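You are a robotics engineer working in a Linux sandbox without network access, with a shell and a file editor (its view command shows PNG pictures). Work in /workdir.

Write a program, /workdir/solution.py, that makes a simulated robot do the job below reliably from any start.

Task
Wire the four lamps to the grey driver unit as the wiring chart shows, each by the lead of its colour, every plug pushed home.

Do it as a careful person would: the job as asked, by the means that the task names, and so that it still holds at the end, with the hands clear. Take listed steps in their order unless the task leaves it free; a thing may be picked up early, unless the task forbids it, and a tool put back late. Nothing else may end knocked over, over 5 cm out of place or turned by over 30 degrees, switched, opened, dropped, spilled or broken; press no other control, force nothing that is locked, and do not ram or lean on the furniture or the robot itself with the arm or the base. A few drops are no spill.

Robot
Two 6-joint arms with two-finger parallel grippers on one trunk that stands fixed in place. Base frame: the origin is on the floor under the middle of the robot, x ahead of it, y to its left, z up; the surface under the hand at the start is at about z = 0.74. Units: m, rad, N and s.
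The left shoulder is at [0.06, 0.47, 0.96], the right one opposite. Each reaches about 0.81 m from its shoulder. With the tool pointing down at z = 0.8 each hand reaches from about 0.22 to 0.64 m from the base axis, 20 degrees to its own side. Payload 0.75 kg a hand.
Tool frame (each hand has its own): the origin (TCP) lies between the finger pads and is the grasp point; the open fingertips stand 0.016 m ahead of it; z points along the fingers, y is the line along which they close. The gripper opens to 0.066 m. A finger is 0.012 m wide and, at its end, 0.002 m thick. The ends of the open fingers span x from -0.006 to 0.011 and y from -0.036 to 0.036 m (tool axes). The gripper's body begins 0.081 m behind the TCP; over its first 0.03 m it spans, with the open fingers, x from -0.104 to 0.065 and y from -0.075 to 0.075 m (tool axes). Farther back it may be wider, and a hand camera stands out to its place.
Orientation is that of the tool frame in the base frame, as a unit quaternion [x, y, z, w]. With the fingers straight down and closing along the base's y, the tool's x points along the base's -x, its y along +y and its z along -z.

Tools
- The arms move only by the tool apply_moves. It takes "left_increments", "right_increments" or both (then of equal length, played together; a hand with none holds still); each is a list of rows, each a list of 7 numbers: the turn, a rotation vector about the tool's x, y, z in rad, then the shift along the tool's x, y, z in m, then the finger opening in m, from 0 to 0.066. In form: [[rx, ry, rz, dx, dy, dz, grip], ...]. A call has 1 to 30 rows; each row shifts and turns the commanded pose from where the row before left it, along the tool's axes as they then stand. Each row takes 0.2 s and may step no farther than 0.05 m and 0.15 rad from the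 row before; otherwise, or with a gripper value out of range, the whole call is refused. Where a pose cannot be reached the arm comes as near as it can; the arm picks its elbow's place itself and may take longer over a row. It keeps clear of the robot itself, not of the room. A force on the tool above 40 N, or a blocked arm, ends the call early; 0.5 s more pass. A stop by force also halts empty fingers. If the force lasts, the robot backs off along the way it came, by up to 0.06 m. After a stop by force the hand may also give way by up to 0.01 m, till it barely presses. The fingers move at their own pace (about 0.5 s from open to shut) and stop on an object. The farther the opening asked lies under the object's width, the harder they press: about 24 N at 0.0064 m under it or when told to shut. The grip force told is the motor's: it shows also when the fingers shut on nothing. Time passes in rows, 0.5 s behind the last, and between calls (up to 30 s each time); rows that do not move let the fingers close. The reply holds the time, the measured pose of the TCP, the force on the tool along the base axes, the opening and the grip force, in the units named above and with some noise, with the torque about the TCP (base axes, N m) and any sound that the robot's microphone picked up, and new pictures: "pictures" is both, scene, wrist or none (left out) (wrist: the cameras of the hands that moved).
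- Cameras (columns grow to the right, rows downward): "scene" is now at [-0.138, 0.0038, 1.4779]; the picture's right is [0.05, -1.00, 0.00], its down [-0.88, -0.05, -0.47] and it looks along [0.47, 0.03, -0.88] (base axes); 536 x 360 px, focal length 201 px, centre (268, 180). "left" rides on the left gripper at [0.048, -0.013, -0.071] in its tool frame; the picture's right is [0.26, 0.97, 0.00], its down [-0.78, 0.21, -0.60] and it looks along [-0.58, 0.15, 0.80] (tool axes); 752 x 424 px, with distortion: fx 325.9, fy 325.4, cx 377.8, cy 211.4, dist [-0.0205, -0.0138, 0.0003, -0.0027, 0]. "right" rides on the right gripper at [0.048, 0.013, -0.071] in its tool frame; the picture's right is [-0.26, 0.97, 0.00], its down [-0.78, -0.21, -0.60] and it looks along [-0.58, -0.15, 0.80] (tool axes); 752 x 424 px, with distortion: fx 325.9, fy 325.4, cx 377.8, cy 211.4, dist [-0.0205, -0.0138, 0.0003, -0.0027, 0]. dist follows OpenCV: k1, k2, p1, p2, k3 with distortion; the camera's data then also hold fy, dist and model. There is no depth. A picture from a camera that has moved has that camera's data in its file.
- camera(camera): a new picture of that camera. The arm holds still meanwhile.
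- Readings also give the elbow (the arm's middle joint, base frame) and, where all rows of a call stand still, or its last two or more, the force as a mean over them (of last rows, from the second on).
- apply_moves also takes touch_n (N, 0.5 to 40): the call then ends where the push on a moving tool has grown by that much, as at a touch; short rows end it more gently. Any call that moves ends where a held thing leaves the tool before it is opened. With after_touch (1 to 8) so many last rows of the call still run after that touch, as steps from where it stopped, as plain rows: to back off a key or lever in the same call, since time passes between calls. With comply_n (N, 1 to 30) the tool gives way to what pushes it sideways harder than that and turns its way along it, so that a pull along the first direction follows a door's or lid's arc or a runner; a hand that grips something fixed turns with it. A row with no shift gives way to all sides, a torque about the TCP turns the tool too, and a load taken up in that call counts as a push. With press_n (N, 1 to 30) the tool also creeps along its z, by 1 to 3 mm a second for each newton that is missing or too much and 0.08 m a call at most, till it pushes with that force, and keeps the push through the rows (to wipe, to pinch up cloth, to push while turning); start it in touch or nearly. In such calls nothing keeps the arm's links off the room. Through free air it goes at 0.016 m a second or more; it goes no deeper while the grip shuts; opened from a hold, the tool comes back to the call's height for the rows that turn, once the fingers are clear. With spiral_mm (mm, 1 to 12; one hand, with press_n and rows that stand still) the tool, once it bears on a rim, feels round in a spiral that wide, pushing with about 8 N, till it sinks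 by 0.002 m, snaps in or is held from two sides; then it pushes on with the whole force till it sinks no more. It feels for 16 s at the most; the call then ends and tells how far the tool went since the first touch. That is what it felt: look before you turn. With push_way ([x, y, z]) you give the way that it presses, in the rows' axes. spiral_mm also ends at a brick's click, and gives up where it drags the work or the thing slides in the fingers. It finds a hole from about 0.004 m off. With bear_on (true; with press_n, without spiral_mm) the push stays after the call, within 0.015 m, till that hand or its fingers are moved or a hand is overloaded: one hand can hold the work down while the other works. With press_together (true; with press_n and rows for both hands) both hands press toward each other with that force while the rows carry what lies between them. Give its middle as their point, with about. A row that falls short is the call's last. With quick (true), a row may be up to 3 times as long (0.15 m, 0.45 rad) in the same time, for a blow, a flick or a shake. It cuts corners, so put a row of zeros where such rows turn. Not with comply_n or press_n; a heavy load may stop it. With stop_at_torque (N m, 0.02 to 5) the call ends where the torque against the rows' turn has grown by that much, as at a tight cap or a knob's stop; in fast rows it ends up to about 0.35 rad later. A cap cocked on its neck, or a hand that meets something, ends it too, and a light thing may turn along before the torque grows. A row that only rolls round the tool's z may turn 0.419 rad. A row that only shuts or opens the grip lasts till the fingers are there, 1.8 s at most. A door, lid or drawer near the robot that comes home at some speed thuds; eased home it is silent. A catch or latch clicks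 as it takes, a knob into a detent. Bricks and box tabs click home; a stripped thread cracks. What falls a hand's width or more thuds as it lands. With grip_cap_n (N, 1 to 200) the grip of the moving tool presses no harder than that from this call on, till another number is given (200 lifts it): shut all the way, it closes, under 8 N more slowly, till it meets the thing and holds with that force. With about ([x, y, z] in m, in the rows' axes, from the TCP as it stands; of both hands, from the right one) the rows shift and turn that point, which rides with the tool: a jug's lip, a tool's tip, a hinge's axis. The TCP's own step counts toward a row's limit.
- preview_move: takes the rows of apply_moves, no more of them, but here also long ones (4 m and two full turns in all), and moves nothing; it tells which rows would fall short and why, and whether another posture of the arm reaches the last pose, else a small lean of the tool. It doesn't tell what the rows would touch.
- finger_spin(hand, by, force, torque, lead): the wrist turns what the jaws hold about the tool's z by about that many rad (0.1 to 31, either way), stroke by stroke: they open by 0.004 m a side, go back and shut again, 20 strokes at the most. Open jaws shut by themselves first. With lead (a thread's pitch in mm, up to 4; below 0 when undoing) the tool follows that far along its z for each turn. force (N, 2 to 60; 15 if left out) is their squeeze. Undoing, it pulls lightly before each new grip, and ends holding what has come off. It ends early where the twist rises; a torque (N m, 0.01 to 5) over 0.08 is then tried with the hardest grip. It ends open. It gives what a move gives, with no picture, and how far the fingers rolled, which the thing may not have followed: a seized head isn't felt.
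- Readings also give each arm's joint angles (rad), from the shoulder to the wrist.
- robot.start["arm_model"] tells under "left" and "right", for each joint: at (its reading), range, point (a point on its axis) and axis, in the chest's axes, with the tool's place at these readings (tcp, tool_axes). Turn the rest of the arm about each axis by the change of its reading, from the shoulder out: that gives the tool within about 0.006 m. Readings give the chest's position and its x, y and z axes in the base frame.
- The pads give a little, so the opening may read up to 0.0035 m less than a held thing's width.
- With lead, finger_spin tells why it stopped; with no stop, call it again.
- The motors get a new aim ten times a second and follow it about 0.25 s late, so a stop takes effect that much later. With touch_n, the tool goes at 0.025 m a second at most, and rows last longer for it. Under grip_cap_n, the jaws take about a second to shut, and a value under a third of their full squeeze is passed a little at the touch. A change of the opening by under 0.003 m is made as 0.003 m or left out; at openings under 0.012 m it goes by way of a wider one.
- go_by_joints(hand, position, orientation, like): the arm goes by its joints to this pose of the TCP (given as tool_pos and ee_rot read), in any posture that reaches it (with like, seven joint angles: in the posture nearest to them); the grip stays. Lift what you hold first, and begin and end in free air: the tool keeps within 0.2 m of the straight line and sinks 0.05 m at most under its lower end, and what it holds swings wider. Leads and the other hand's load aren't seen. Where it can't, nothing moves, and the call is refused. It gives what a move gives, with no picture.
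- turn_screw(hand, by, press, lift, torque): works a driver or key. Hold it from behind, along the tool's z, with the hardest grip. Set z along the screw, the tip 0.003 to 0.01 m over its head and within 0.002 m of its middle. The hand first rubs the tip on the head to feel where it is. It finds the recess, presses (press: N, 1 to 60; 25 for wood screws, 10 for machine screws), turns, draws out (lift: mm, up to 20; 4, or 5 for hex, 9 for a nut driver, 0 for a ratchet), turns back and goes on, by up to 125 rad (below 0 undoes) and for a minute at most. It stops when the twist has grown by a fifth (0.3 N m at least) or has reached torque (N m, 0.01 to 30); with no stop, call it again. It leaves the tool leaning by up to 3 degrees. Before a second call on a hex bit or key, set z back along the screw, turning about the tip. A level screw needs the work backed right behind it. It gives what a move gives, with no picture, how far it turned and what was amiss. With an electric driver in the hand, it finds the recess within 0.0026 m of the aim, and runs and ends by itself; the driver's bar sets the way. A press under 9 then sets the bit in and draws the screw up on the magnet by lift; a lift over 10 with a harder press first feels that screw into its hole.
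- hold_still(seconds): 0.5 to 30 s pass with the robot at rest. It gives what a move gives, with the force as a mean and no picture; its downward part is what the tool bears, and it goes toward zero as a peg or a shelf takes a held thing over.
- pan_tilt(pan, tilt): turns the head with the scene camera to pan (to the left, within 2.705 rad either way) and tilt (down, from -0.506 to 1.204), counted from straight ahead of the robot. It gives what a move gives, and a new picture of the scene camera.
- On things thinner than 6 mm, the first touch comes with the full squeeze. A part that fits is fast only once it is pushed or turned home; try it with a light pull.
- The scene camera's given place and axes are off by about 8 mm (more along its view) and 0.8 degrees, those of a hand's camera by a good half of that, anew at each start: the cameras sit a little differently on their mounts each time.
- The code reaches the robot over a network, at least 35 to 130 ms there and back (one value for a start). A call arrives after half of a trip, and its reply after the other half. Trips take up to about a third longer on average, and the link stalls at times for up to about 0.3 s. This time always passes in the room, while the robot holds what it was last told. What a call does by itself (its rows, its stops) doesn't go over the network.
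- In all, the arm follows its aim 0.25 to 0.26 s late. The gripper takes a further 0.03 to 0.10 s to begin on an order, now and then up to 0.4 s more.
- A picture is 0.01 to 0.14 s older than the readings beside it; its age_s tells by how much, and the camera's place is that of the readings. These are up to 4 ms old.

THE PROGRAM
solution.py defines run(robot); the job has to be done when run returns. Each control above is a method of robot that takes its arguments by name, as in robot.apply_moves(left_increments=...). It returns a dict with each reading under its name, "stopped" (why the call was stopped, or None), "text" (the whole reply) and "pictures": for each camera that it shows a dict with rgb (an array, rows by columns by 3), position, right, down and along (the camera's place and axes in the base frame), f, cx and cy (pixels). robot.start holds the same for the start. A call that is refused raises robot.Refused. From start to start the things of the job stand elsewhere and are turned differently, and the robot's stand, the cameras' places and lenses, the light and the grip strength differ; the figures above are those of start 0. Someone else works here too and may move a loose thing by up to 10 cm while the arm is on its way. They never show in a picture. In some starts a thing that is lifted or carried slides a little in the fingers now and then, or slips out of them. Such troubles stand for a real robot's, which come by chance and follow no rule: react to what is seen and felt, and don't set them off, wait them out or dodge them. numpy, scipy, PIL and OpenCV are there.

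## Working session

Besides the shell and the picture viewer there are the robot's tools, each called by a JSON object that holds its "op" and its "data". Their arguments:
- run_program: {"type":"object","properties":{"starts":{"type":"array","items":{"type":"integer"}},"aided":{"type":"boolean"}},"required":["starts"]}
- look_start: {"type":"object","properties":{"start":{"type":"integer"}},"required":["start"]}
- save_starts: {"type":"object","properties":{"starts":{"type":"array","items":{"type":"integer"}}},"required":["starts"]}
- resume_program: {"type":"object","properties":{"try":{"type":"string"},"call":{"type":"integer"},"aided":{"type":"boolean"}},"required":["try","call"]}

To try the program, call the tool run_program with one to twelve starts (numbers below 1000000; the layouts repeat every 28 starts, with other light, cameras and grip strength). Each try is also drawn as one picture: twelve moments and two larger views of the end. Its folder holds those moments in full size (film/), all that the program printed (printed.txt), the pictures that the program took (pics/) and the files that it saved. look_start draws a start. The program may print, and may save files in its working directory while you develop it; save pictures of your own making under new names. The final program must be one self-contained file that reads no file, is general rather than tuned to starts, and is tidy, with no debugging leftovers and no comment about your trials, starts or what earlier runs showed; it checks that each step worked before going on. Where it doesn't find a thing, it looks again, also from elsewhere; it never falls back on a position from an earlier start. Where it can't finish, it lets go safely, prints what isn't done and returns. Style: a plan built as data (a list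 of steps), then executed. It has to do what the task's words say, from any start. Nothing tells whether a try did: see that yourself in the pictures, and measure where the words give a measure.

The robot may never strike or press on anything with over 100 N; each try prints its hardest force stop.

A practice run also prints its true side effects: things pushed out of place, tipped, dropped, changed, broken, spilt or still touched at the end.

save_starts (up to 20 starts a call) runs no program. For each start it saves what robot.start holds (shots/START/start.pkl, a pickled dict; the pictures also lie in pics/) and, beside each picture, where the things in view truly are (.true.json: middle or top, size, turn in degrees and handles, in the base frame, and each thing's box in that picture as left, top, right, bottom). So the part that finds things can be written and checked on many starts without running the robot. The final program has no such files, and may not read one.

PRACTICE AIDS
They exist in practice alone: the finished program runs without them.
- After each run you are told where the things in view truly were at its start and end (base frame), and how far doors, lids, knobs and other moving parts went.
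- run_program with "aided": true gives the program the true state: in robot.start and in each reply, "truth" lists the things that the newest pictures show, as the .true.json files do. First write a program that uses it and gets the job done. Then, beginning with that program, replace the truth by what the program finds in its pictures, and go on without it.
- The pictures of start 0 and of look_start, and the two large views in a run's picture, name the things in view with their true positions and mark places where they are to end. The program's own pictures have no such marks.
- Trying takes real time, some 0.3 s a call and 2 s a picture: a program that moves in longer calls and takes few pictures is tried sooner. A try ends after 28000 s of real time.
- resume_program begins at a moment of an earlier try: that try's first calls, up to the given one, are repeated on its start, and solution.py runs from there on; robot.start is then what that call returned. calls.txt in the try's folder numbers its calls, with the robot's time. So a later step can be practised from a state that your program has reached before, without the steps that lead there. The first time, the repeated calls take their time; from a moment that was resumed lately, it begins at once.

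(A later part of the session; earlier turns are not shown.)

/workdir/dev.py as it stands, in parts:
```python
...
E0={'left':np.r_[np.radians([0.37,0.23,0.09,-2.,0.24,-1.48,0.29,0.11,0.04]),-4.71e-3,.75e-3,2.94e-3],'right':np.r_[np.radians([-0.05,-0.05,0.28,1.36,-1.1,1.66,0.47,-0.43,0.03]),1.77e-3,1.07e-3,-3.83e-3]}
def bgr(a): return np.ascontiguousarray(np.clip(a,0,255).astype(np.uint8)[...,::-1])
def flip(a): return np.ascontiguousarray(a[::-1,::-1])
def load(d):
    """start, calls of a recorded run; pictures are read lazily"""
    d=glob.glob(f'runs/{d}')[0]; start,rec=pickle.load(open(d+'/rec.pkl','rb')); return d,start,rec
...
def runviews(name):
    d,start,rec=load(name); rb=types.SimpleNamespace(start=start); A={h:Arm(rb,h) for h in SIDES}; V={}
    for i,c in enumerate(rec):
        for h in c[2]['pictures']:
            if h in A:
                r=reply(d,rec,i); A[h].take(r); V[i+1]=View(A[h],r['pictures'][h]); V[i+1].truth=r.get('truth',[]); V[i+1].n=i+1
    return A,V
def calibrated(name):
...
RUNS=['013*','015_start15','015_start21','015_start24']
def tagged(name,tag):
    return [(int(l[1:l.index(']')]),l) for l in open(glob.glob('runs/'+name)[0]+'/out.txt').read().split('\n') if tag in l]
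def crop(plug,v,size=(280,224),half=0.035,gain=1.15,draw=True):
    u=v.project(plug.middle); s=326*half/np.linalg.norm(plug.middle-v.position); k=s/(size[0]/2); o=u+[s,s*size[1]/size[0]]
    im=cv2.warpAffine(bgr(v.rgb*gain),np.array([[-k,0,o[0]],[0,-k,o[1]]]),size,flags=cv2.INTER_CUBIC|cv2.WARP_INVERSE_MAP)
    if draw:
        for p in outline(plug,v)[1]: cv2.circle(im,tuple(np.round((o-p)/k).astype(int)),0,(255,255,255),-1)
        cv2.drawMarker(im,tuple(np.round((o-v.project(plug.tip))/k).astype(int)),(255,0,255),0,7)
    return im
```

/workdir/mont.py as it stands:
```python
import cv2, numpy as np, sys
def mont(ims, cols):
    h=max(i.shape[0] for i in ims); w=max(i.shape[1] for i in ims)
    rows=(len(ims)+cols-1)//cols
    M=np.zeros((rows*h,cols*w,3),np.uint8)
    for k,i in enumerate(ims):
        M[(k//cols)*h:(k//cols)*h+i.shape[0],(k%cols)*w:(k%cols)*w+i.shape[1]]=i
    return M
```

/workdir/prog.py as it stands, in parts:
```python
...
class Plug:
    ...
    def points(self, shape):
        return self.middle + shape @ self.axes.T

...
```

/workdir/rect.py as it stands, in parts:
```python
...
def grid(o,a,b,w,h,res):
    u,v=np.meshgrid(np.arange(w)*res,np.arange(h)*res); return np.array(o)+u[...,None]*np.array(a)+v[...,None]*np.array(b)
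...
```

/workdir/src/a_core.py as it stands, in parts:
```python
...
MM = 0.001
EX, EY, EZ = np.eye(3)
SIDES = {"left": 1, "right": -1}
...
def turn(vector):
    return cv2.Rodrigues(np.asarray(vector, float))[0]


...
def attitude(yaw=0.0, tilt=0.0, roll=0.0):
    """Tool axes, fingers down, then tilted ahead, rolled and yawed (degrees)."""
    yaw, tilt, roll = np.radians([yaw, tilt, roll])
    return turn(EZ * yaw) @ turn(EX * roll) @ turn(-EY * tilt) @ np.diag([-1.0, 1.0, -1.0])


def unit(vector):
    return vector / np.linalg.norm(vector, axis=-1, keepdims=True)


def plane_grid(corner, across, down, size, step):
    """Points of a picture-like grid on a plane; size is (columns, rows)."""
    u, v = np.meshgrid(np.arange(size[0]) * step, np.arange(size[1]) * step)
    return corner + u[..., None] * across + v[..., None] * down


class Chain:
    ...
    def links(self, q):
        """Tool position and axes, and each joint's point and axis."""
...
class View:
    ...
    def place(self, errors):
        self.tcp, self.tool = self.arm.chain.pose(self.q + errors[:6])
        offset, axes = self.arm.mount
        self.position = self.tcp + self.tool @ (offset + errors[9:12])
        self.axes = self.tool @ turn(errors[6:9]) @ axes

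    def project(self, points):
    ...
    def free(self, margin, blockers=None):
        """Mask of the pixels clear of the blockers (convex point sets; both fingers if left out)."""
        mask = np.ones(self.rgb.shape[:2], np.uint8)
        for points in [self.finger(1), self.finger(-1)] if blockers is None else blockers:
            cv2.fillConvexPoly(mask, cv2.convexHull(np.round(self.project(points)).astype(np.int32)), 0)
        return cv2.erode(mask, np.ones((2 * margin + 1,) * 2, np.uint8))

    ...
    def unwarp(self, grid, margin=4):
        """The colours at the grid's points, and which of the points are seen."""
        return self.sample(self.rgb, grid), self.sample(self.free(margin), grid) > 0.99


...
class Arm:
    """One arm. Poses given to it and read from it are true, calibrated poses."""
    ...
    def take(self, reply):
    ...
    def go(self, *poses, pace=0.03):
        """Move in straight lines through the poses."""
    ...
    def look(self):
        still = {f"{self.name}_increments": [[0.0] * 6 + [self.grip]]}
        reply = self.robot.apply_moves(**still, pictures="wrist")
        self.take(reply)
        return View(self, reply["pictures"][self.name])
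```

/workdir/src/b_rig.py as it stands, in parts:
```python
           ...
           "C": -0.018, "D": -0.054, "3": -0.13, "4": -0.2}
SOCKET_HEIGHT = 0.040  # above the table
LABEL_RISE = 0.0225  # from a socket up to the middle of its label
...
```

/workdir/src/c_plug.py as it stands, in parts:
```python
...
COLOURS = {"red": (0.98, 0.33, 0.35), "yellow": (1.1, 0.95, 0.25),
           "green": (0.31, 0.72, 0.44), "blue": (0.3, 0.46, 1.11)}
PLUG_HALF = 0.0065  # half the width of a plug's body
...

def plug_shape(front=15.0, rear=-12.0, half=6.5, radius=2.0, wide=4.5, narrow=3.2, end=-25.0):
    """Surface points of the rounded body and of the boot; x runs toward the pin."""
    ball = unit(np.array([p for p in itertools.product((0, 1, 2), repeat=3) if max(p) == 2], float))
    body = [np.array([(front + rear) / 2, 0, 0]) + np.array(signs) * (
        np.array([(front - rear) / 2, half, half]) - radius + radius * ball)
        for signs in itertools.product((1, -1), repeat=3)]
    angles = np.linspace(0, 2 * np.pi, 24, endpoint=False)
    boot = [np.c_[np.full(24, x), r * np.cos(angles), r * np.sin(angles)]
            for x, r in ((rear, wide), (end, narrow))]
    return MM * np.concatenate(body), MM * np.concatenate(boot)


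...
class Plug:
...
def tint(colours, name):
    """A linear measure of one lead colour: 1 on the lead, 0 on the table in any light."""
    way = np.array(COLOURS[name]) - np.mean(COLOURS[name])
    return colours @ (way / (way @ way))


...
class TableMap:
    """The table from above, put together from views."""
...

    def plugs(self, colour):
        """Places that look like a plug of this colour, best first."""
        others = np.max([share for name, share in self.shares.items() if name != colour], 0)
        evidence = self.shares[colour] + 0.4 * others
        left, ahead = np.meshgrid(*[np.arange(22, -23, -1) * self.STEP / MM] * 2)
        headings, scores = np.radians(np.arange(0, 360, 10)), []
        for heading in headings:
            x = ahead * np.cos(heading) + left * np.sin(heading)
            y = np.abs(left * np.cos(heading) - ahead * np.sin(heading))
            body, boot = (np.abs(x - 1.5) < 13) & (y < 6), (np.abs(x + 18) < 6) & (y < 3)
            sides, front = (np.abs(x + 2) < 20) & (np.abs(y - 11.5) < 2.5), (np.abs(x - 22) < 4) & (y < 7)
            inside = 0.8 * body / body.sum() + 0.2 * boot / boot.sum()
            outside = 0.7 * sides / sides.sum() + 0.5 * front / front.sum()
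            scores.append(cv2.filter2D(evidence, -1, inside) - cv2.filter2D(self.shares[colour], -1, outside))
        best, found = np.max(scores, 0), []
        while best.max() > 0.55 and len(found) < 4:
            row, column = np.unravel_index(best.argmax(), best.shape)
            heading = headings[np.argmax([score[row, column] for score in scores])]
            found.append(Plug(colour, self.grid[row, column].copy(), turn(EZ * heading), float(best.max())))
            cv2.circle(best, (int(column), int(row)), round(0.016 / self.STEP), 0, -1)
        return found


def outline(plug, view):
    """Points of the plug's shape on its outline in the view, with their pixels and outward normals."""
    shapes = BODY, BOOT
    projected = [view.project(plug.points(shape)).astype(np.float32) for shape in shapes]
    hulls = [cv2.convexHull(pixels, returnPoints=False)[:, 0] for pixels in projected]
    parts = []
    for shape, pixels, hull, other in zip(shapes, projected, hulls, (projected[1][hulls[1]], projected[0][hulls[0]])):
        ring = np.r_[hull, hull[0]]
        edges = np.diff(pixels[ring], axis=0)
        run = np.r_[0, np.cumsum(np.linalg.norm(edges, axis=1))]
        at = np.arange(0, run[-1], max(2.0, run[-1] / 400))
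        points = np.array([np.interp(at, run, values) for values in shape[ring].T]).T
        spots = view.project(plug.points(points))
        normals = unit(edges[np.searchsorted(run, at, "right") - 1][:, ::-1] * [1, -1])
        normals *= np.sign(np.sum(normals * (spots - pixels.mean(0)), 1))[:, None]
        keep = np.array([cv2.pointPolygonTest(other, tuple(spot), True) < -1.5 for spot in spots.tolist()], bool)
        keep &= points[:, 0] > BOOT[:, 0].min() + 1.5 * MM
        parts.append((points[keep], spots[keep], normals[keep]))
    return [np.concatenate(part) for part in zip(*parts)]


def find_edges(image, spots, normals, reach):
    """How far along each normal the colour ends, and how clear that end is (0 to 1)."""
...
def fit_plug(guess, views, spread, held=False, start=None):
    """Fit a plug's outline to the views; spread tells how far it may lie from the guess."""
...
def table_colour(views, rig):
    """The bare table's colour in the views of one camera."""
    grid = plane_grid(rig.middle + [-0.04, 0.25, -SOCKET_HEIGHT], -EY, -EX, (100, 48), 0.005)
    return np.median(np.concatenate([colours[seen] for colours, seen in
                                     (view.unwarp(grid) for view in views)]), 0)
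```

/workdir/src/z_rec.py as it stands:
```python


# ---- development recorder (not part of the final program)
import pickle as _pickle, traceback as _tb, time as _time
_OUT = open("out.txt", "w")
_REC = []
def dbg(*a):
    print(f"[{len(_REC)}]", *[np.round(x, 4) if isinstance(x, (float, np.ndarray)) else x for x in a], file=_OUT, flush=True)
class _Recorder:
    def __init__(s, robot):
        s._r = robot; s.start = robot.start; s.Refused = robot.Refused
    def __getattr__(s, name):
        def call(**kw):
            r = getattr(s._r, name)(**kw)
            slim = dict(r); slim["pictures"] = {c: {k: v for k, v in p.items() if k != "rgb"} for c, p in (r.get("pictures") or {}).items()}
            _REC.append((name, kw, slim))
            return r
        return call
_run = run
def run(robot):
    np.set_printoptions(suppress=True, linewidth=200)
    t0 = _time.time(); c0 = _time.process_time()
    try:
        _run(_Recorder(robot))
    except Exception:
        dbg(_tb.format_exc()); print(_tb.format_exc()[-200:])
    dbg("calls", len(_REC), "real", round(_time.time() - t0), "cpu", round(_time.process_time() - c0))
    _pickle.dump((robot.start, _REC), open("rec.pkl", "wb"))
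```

View /workdir/v/a.png

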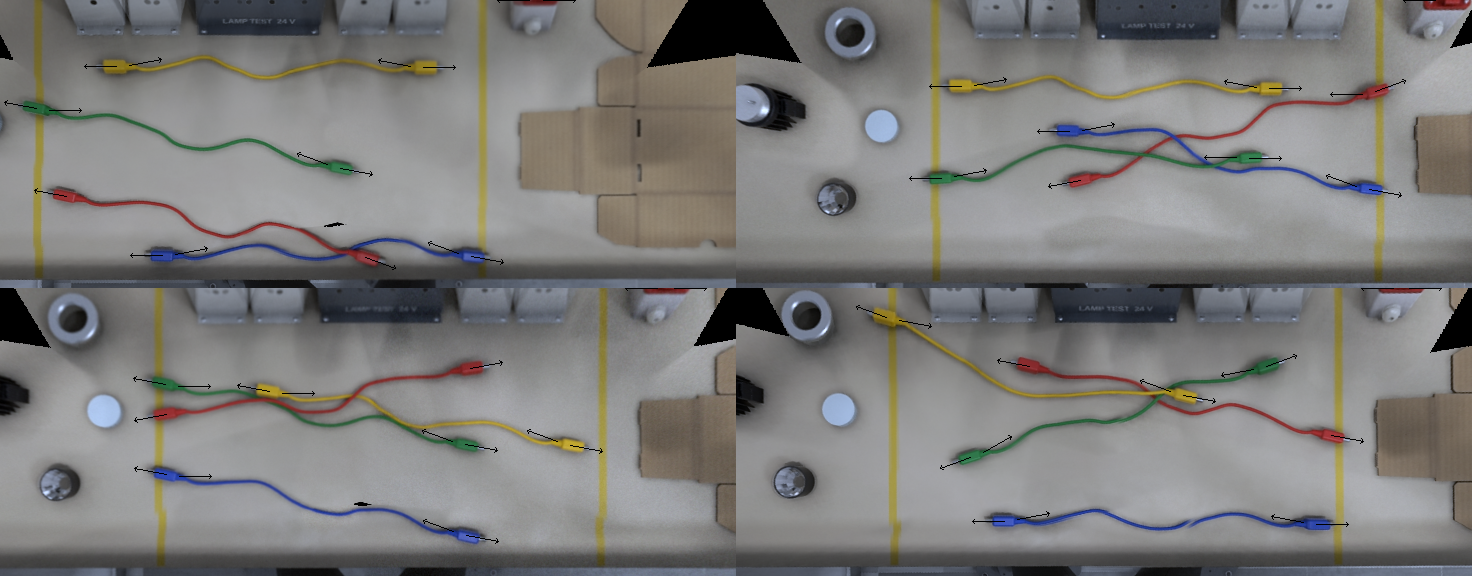

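```bash
cd /workdir && python - <<'E'
s=open('src/c_plug.py').read()
a=s.index('    def plugs(self, colour):'); b=s.index('def outline(')
s=s[:a]+'''    def plugs(self, colour):
        """Places that look like a plug of this colour, best first."""
        own = self.shares[colour]
        others = np.max([share for name, share in self.shares.items() if name != colour], 0)
        rows, columns = np.nonzero(cv2.blur(own + 0.6 * others, (7, 7)) * (cv2.blur(own, (11, 11)) > 0.2) > 0.6)
        own, others = (np.lib.stride_tricks.sliding_window_view(np.pad(share, 22), (45, 45))[rows, columns]
                       .reshape(-1, 45 * 45) for share in (own, others))
        left, ahead = (values.reshape(-1, 1) for values in np.meshgrid(*[np.arange(22, -23, -1) * self.STEP / MM] * 2))
        headings = np.radians(np.arange(0, 360, 10))
        x = ahead * np.cos(headings) + left * np.sin(headings)
        y = np.abs(left * np.cos(headings) - ahead * np.sin(headings))
        body, boot, sides, front = (area / area.sum(0) for area in (
            (np.abs(x - 1.5) < 13) & (y < 6), (np.abs(x + 18) < 6) & (y < 3),
            (np.abs(x + 2) < 20) & (np.abs(y - 11.5) < 2.5), (np.abs(x - 22) < 4) & (y < 7)))
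        scores = (own + 0.4 * others) @ (0.8 * body + 0.2 * boot) - own @ (0.7 * sides + 0.5 * front)
        found = []
        while len(found) < 6 and scores.size and scores.max() > 0.55:
            k, heading = np.unravel_index(scores.argmax(), scores.shape)
            found.append(Plug(colour, self.grid[rows[k], columns[k]], turn(EZ * headings[heading]), scores.max()))
            scores[np.hypot(rows - rows[k], columns - columns[k]) < 0.022 / self.STEP] = 0
        return found


'''+s[b:]
open('src/c_plug.py','w').write(s)
E
rm runs/01[35]*/cal.pkl
cat > t9.py <<'E'
from dev import *
import time,os
np.set_printoptions(precision=2)
LY=np.r_[.004,.004,.002,.08,.08,.15]
D=[]
for name in RUNS:
    A,V,rig=calibrated(name); S=[V[k] for k,_ in tagged(name,'survey')]
    for a in A.values(): a.table_colour=table_colour([v for v in S if v.arm is a],rig)
    t=time.time(); M=TableMap(S,np.array([0.53,0.46,rig.table+PLUG_HALF]),(0.92,0.36)); P=[p for c in COLOURS for p in M.plugs(c) if p.match>.85 and p.middle[0]<.52]; print(name,round(time.time()-t,1),len(P),rig.numbers*1e3)
    for p in P:
        p=fit_plug(p,S,LY)
        for a in A.values():
            vs=[]
            for v in V.values():
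                u=v.project(p.middle)
                if v.arm is a and np.linalg.norm(p.middle-v.position)<0.19 and 40<u[0]<710 and 30<u[1]<385 and v.free(25)[int(u[1]),int(u[0])]: vs.append(v)
            if len(vs)>=2: D.append((p,vs,rig))
print(len(D),[len(d[1]) for d in D])
sh=dict(front=15.0, rear=-12.0, half=6.5, radius=2.0, wide=4.5, narrow=3.2)
for it in range(4):
    prog.BODY,prog.BOOT=plug_shape(**sh); R=[]; ims=[]; Z=[]
    for p,vs,rig in D:
        f=fit_plug(fit_plug(p,vs,LY),vs,LY); Z.append((f.match,(f.middle[2]-rig.table)*1e3,np.degrees(f.axes[2,0]),np.degrees(f.axes[2,1])))
        for v in vs:
            pts,sp,n=outline(f,v); g,w=find_edges(cv2.GaussianBlur(tint(v.rgb/v.arm.table_colour,f.colour).astype(np.float32),(0,0),.7),sp,n,3); k=np.linalg.norm(f.middle-v.position)/.326
            R.append(np.c_[pts*1e3,g*k,w])
            if len(ims)<15 and v is vs[-1]: ims.append(crop(f,v))
    R=np.concatenate(R); R=R[R[:,4]>.5]; x=R[:,0]; body=(np.abs(R[:,1:3]).max(1)>sh['wide']+.05)|(x>-10); r=sh['radius']; inner=np.abs(R[:,1:3]).min(1)<sh['half']-r-.1
    G={'front':body&(x>sh['front']-r)&inner,'rear':body&(x<sh['rear']+r)&inner,'side':body&(x<sh['front']-r)&(x>sh['rear']+r),'corner':body&~inner&((x>sh['front']-r)|(x<sh['rear']+r)),'wide':~body&(x>-18),'narrow':~body&(x<-18)}
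    m={k:np.median(R[s,3]) for k,s in G.items()}; print({k:round(v,2) for k,v in sh.items()},{k:round(float(v),2) for k,v in m.items()},np.median(Z,0),np.std(Z,0))
    sh['rear']-=(m['front']+m['rear'])*1.2; sh['half']+=m['side']; sh['wide']+=m['wide']; sh['narrow']+=m['narrow']; sh['radius']-=(m['corner']-(m['side']*2+m['front'])/3)*2
    sh={k:float(v) for k,v in sh.items()}
cv2.imwrite('v/a.png',mont(ims,5))
E
python t9.py
```

```text
013* 0.8 8 [502.63 136.48 779.52   1.02]
015_start15 0.6 8 [497.11 -67.23 782.22   0.99]
015_start21 0.7 8 [502.63 -15.01 781.75   2.31]
015_start24 0.6 8 [503.07 -14.48 781.77   2.6 ]
12 [2, 2, 2, 2, 5, 2, 3, 4, 5, 2, 3, 2]
{'front': 15.0, 'rear': -12.0, 'half': 6.5, 'radius': 2.0, 'wide': 4.5, 'narrow': 3.2} {'front': -0.03, 'rear': 0.02, 'side': -0.04, 'corner': -0.28, 'wide': -0.01, 'narrow': -0.06} [ 0.89  3.88 -1.53  0.66] [0.07 1.13 1.8  5.09]
{'front': 15.0, 'rear': -11.99, 'half': 6.46, 'radius': 2.5, 'wide': 4.49, 'narrow': 3.14} {'front': -0.0, 'rear': 0.15, 'side': -0.04, 'corner': -0.06, 'wide': -0.03, 'narrow': -0.08} [ 0.94  4.44 -0.18  0.75] [0.05 0.96 1.4  3.54]
{'front': 15.0, 'rear': -12.17, 'half': 6.42, 'radius': 2.57, 'wide': 4.46, 'narrow': 3.06} {'front': -0.0, 'rear': 0.0, 'side': -0.03, 'corner': -0.05, 'wide': -0.01, 'narrow': -0.05} [0.96 4.68 0.02 0.14] [0.04 0.97 1.35 2.82]
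{'front': 15.0, 'rear': -12.17, 'half': 6.39, 'radius': 2.63, 'wide': 4.45, 'narrow': 3.01} {'front': 0.01, 'rear': 0.01, 'side': -0.03, 'corner': -0.04, 'wide': -0.01, 'narrow': -0.04} [ 0.97  4.87  0.43 -0.46] [0.03 0.97 1.2  2.23]
```

View /workdir/v/a.png

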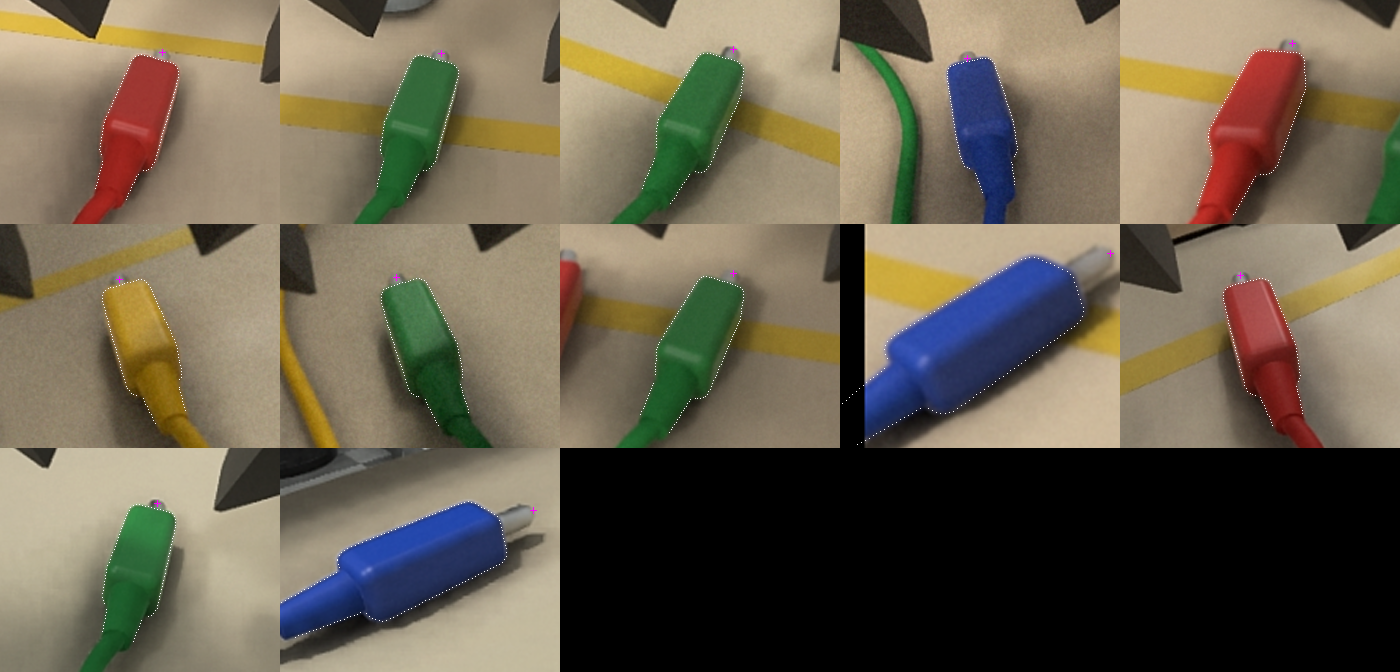

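```bash
cd /workdir && sed -i 's/def plug_shape(front=15.0, rear=-12.0, half=6.5, radius=2.0, wide=4.5, narrow=3.2, end=-25.0)/def plug_shape(front=15.0, rear=-12.1, half=6.4, radius=2.6, wide=4.45, narrow=3.0, end=-25.0)/' src/c_plug.py && sed -i 's/^SOCKET_HEIGHT = 0.040/SOCKET_HEIGHT = 0.0415/' src/b_rig.py && cat > exp2.py <<'E'


def run(robot):
    L,R=[Arm(robot,h) for h in SIDES]
    L.errors=np.r_[np.radians([0.37,0.23,0.09,-2.,0.24,-1.48,0.29,0.11,0.04]),-4.71e-3,.75e-3,2.94e-3]
    R.errors=np.r_[np.radians([-0.05,-0.05,0.28,1.36,-1.1,1.66,0.47,-0.43,0.03]),1.77e-3,1.07e-3,-3.83e-3]
    R.go((np.array([0.36,-0.25,1.0]),attitude(0,0)))
    R.go((np.array([0.38,-0.08,0.97]),attitude(90,50)))
    L.go((np.array([0.38,0.16,0.93]),attitude(0,0)))
    for g in (0.066,0.028):
        L.grip=g
        for yaw in (0,45,90,-45,-90,-135,-180):
            L.go((np.array([0.38,0.16,0.93]),attitude(yaw,0))); R.look(); dbg(g,yaw)
    L.go((np.array([0.38,0.16,0.93]),attitude(-90,0)),(np.array([0.38,0.2,0.93]),attitude(0,0)))
    R.go((np.array([0.38,-0.2,0.97]),attitude(90,30)))
    for y in (-0.2,-0.05):
        R.go((np.array([0.29,y,0.86]),attitude(90,25))); R.look()
        R.go((np.array([0.29,y,0.90]),attitude(130,15))); R.look()
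        L.go((np.array([0.33,0.4,1.0]),attitude(0,0)))
E
cat src/a_core.py exp2.py src/z_rec.py > solution.py
```

```text
(no output)
```

{"op": "run_program", "data": {"starts": [0]}}

```text
start 0: the program ran to its end; ended at 65 s after 43 calls; force stops 0; side effects: none; picture: runs/016_start0/film.png
truly, at the start (base frame, m): blue lead middle [0.322, 0.12, 0.745]; blue plug middle [0.329, 0.313, 0.746], turned -128.0 degrees; blue plug middle [0.327, -0.073, 0.746], turned -112.0 degrees; red lead middle [0.269, -0.079, 0.743]; red plug middle [0.319, 0.107, 0.746], turned -131.0 degrees; red plug middle [0.215, -0.264, 0.746], turned -66.0 degrees; green lead middle [0.368, -0.037, 0.743]; green plug middle [0.373, 0.155, 0.746], turned -124.0 degrees; green plug middle [0.359, -0.23, 0.746], turned -49.0 degrees; yellow lead middle [0.431, 0.107, 0.743]; yellow plug middle [0.466, 0.296, 0.746], turned -146.0 degrees; yellow plug middle [0.391, -0.082, 0.746], turned -61.0 degrees; frosted lens middle [0.378, 0.38, 0.746], turned -90.0 degrees; brown mailer left inner wall middle [0.343, -0.327, 0.741], turned to 0.0 degrees (shut 90.0, open 0.0); reflector middle [0.288, 0.435, 0.75], turned -90.0 degrees; bezel middle [0.488, 0.415, 0.75], turned -90.0 degrees
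truly, at the end (base frame, m): blue lead middle [0.322, 0.12, 0.745]; blue plug middle [0.329, 0.313, 0.746], turned -128.0 degrees; blue plug middle [0.327, -0.073, 0.746], turned -112.0 degrees; red lead middle [0.269, -0.079, 0.743]; red plug middle [0.319, 0.107, 0.746], turned -131.0 degrees; green lead middle [0.368, -0.037, 0.743]; green plug middle [0.373, 0.155, 0.746], turned -124.0 degrees; green plug middle [0.359, -0.23, 0.746], turned -49.0 degrees; yellow lead middle [0.431, 0.107, 0.743]; yellow plug middle [0.466, 0.296, 0.746], turned -146.0 degrees; yellow plug middle [0.391, -0.082, 0.746], turned -61.0 degrees; bezel middle [0.488, 0.415, 0.75], turned -90.0 degrees; frosted lens middle [0.378, 0.38, 0.746], turned -90.0 degrees; heat sink middle [0.398, 0.515, 0.763], turned -90.0 degrees; downlight leaflet middle [0.677, 0.545, 0.873], turned -90.0 degrees; brown mailer left inner wall middle [0.343, -0.327, 0.741], turned to 0.0 degrees (shut 90.0, open 0.0)
truly, parts that move: brown mailer left inner wall turns from 90 (shut) to 0 (open) degrees: 0 at the start, 0 to 0 on the way, 0 at the end; socket lid turns from 0 (shut) to 115 (open) degrees: -0 at the start, -0 to -0 on the way, -0 at the end; brown mailer left wall top turns from 90 (shut) to 0 (open) degrees: 0 at the start, 0 to 0 on the way, 0 at the end; brown mailer left outer wall turns from 90 (shut) to 0 (open) degrees: -0 at the start, -0 to -0 on the way, -0 at the end; brown mailer left front ear turns from 90 (shut) to 0 (open) degrees: -0 at the start, -0 to -0 on the way, -0 at the end
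```

```bash
cd /workdir && cat > t10.py <<'E'
from dev import *
A,V=runviews('016*'); d,start,rec=load('016*')
for h in A: A[h].errors=E0[h]
L=A['left']; ims=[]; K=list(V)
for k in (K[0],K[2],K[4],K[6],K[7],K[9]):
    v=V[k]; v.place(E0['right']); L.take([c[2] for c in rec[:k] if 'left_increments' in c[1]][-1]); p,R=L.pose
    # unwarp on the plane through the tool axis that faces the camera best
    n=v.position-p; ax=0 if abs(n@R[:,1])>abs(n@R[:,0]) else 1; a=R[:,ax]; sg=np.sign(n@R[:,1-ax])
    G=plane_grid(p-a*0.13-R[:,2]*0.24,a,R[:,2],(390,405),0.26/390); c,_=v.unwarp(G); im=bgr(255*(c/255)**0.55)
    for t in range(-120,121,20): cv2.line(im,(int((t+130)*1.5),0),(int((t+130)*1.5),6),(0,0,255)); cv2.putText(im,str(t),(int((t+130)*1.5)-12,17),0,.3,(0,0,255))
    for t in range(-220,21,20): cv2.line(im,(0,int((t+240)*1.5)),(6,int((t+240)*1.5)),(0,0,255)); cv2.putText(im,str(t),(8,int((t+240)*1.5)+3),0,.3,(0,0,255))
    cv2.putText(im,'%s o=%.3f cam %s'%('xy'[ax],L.opening,np.round(R.T@n*1e3)),(40,398),0,.45,(0,0,255)); ims.append(im)
cv2.imwrite('v/a.png',mont(ims,3))
E
python t10.py
```

```text
(no output)
```

View /workdir/v/a.png

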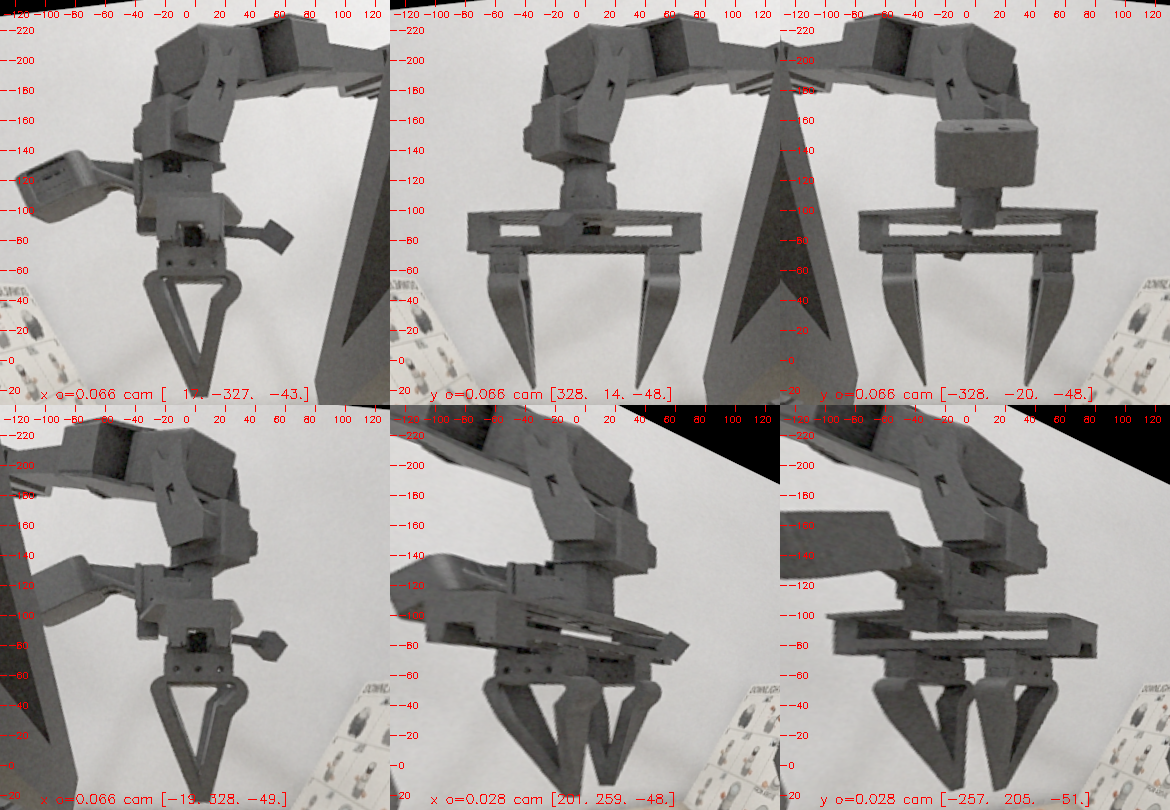

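```bash
cd /workdir && cat > t11.py <<'E'
from dev import *
ims=[]
for name in RUNS[:2]:
    A,V,rig=calibrated(name); up=unit(np.array([0.58,0,1.])); o=rig.middle+[0.659-0.5025,0,0.0185]
    G=plane_grid(o+0.22*EY+up*0.30,-EY,-up,(440,300),0.001); S=[]
    for k,v in V.items():
        c,seen=v.unwarp(G); S.append((seen.mean(),k,c*(0.3+0.7*seen[...,None])))
    S.sort(key=lambda s:-s[0]); print([(round(s[0],2),s[1]) for s in S[:8]])
    ims+=[bgr(s[2]) for s in S[:2]]
A,V=runviews('016*'); K=list(V)[-4:]
for k in K:
    v=V[k]; v.place(E0['right']); im=bgr(255*(v.rgb/255)**0.55)
    for x,col in ((0.14,(0,0,255)),(0.16,(0,255,0))):
        for z in (0.84,0.89):
            P=np.c_[np.full(200,x),np.linspace(v.position[1]+0.06,0.6,200),np.full(200,z)]; cv2.polylines(im,[v.project(P).round().astype(np.int32)],False,col,1)
    ims.append(cv2.resize(flip(im)[:,:622],(440,300),interpolation=cv2.INTER_AREA))
cv2.imwrite('v/a.png',mont(ims,4))
a=A['left']
for q3 in (2.2,2.3,2.4,2.5,2.6,2.75,2.95): print(q3,np.linalg.norm(a.chain.links(np.array([1,.6,q3,0,1,1]))[2][4]-a.chain.points[1]).round(4),end='; ')
E
python t11.py
```

```text
[(np.float64(0.79), 5), (np.float64(0.78), 25), (np.float64(0.72), 69), (np.float64(0.69), 3), (np.float64(0.64), 23), (np.float64(0.6), 55), (np.float64(0.59), 57), (np.float64(0.49), 73)]
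[(np.float64(0.77), 43), (np.float64(0.72), 67), (np.float64(0.71), 45), (np.float64(0.64), 23), (np.float64(0.56), 9), (np.float64(0.55), 27), (np.float64(0.53), 7), (np.float64(0.51), 65)]
2.2 0.3264; 2.3 0.3005; 2.4 0.2738; 2.5 0.2465; 2.6 0.2185; 2.75 0.1756; 2.95 0.1168; 
```

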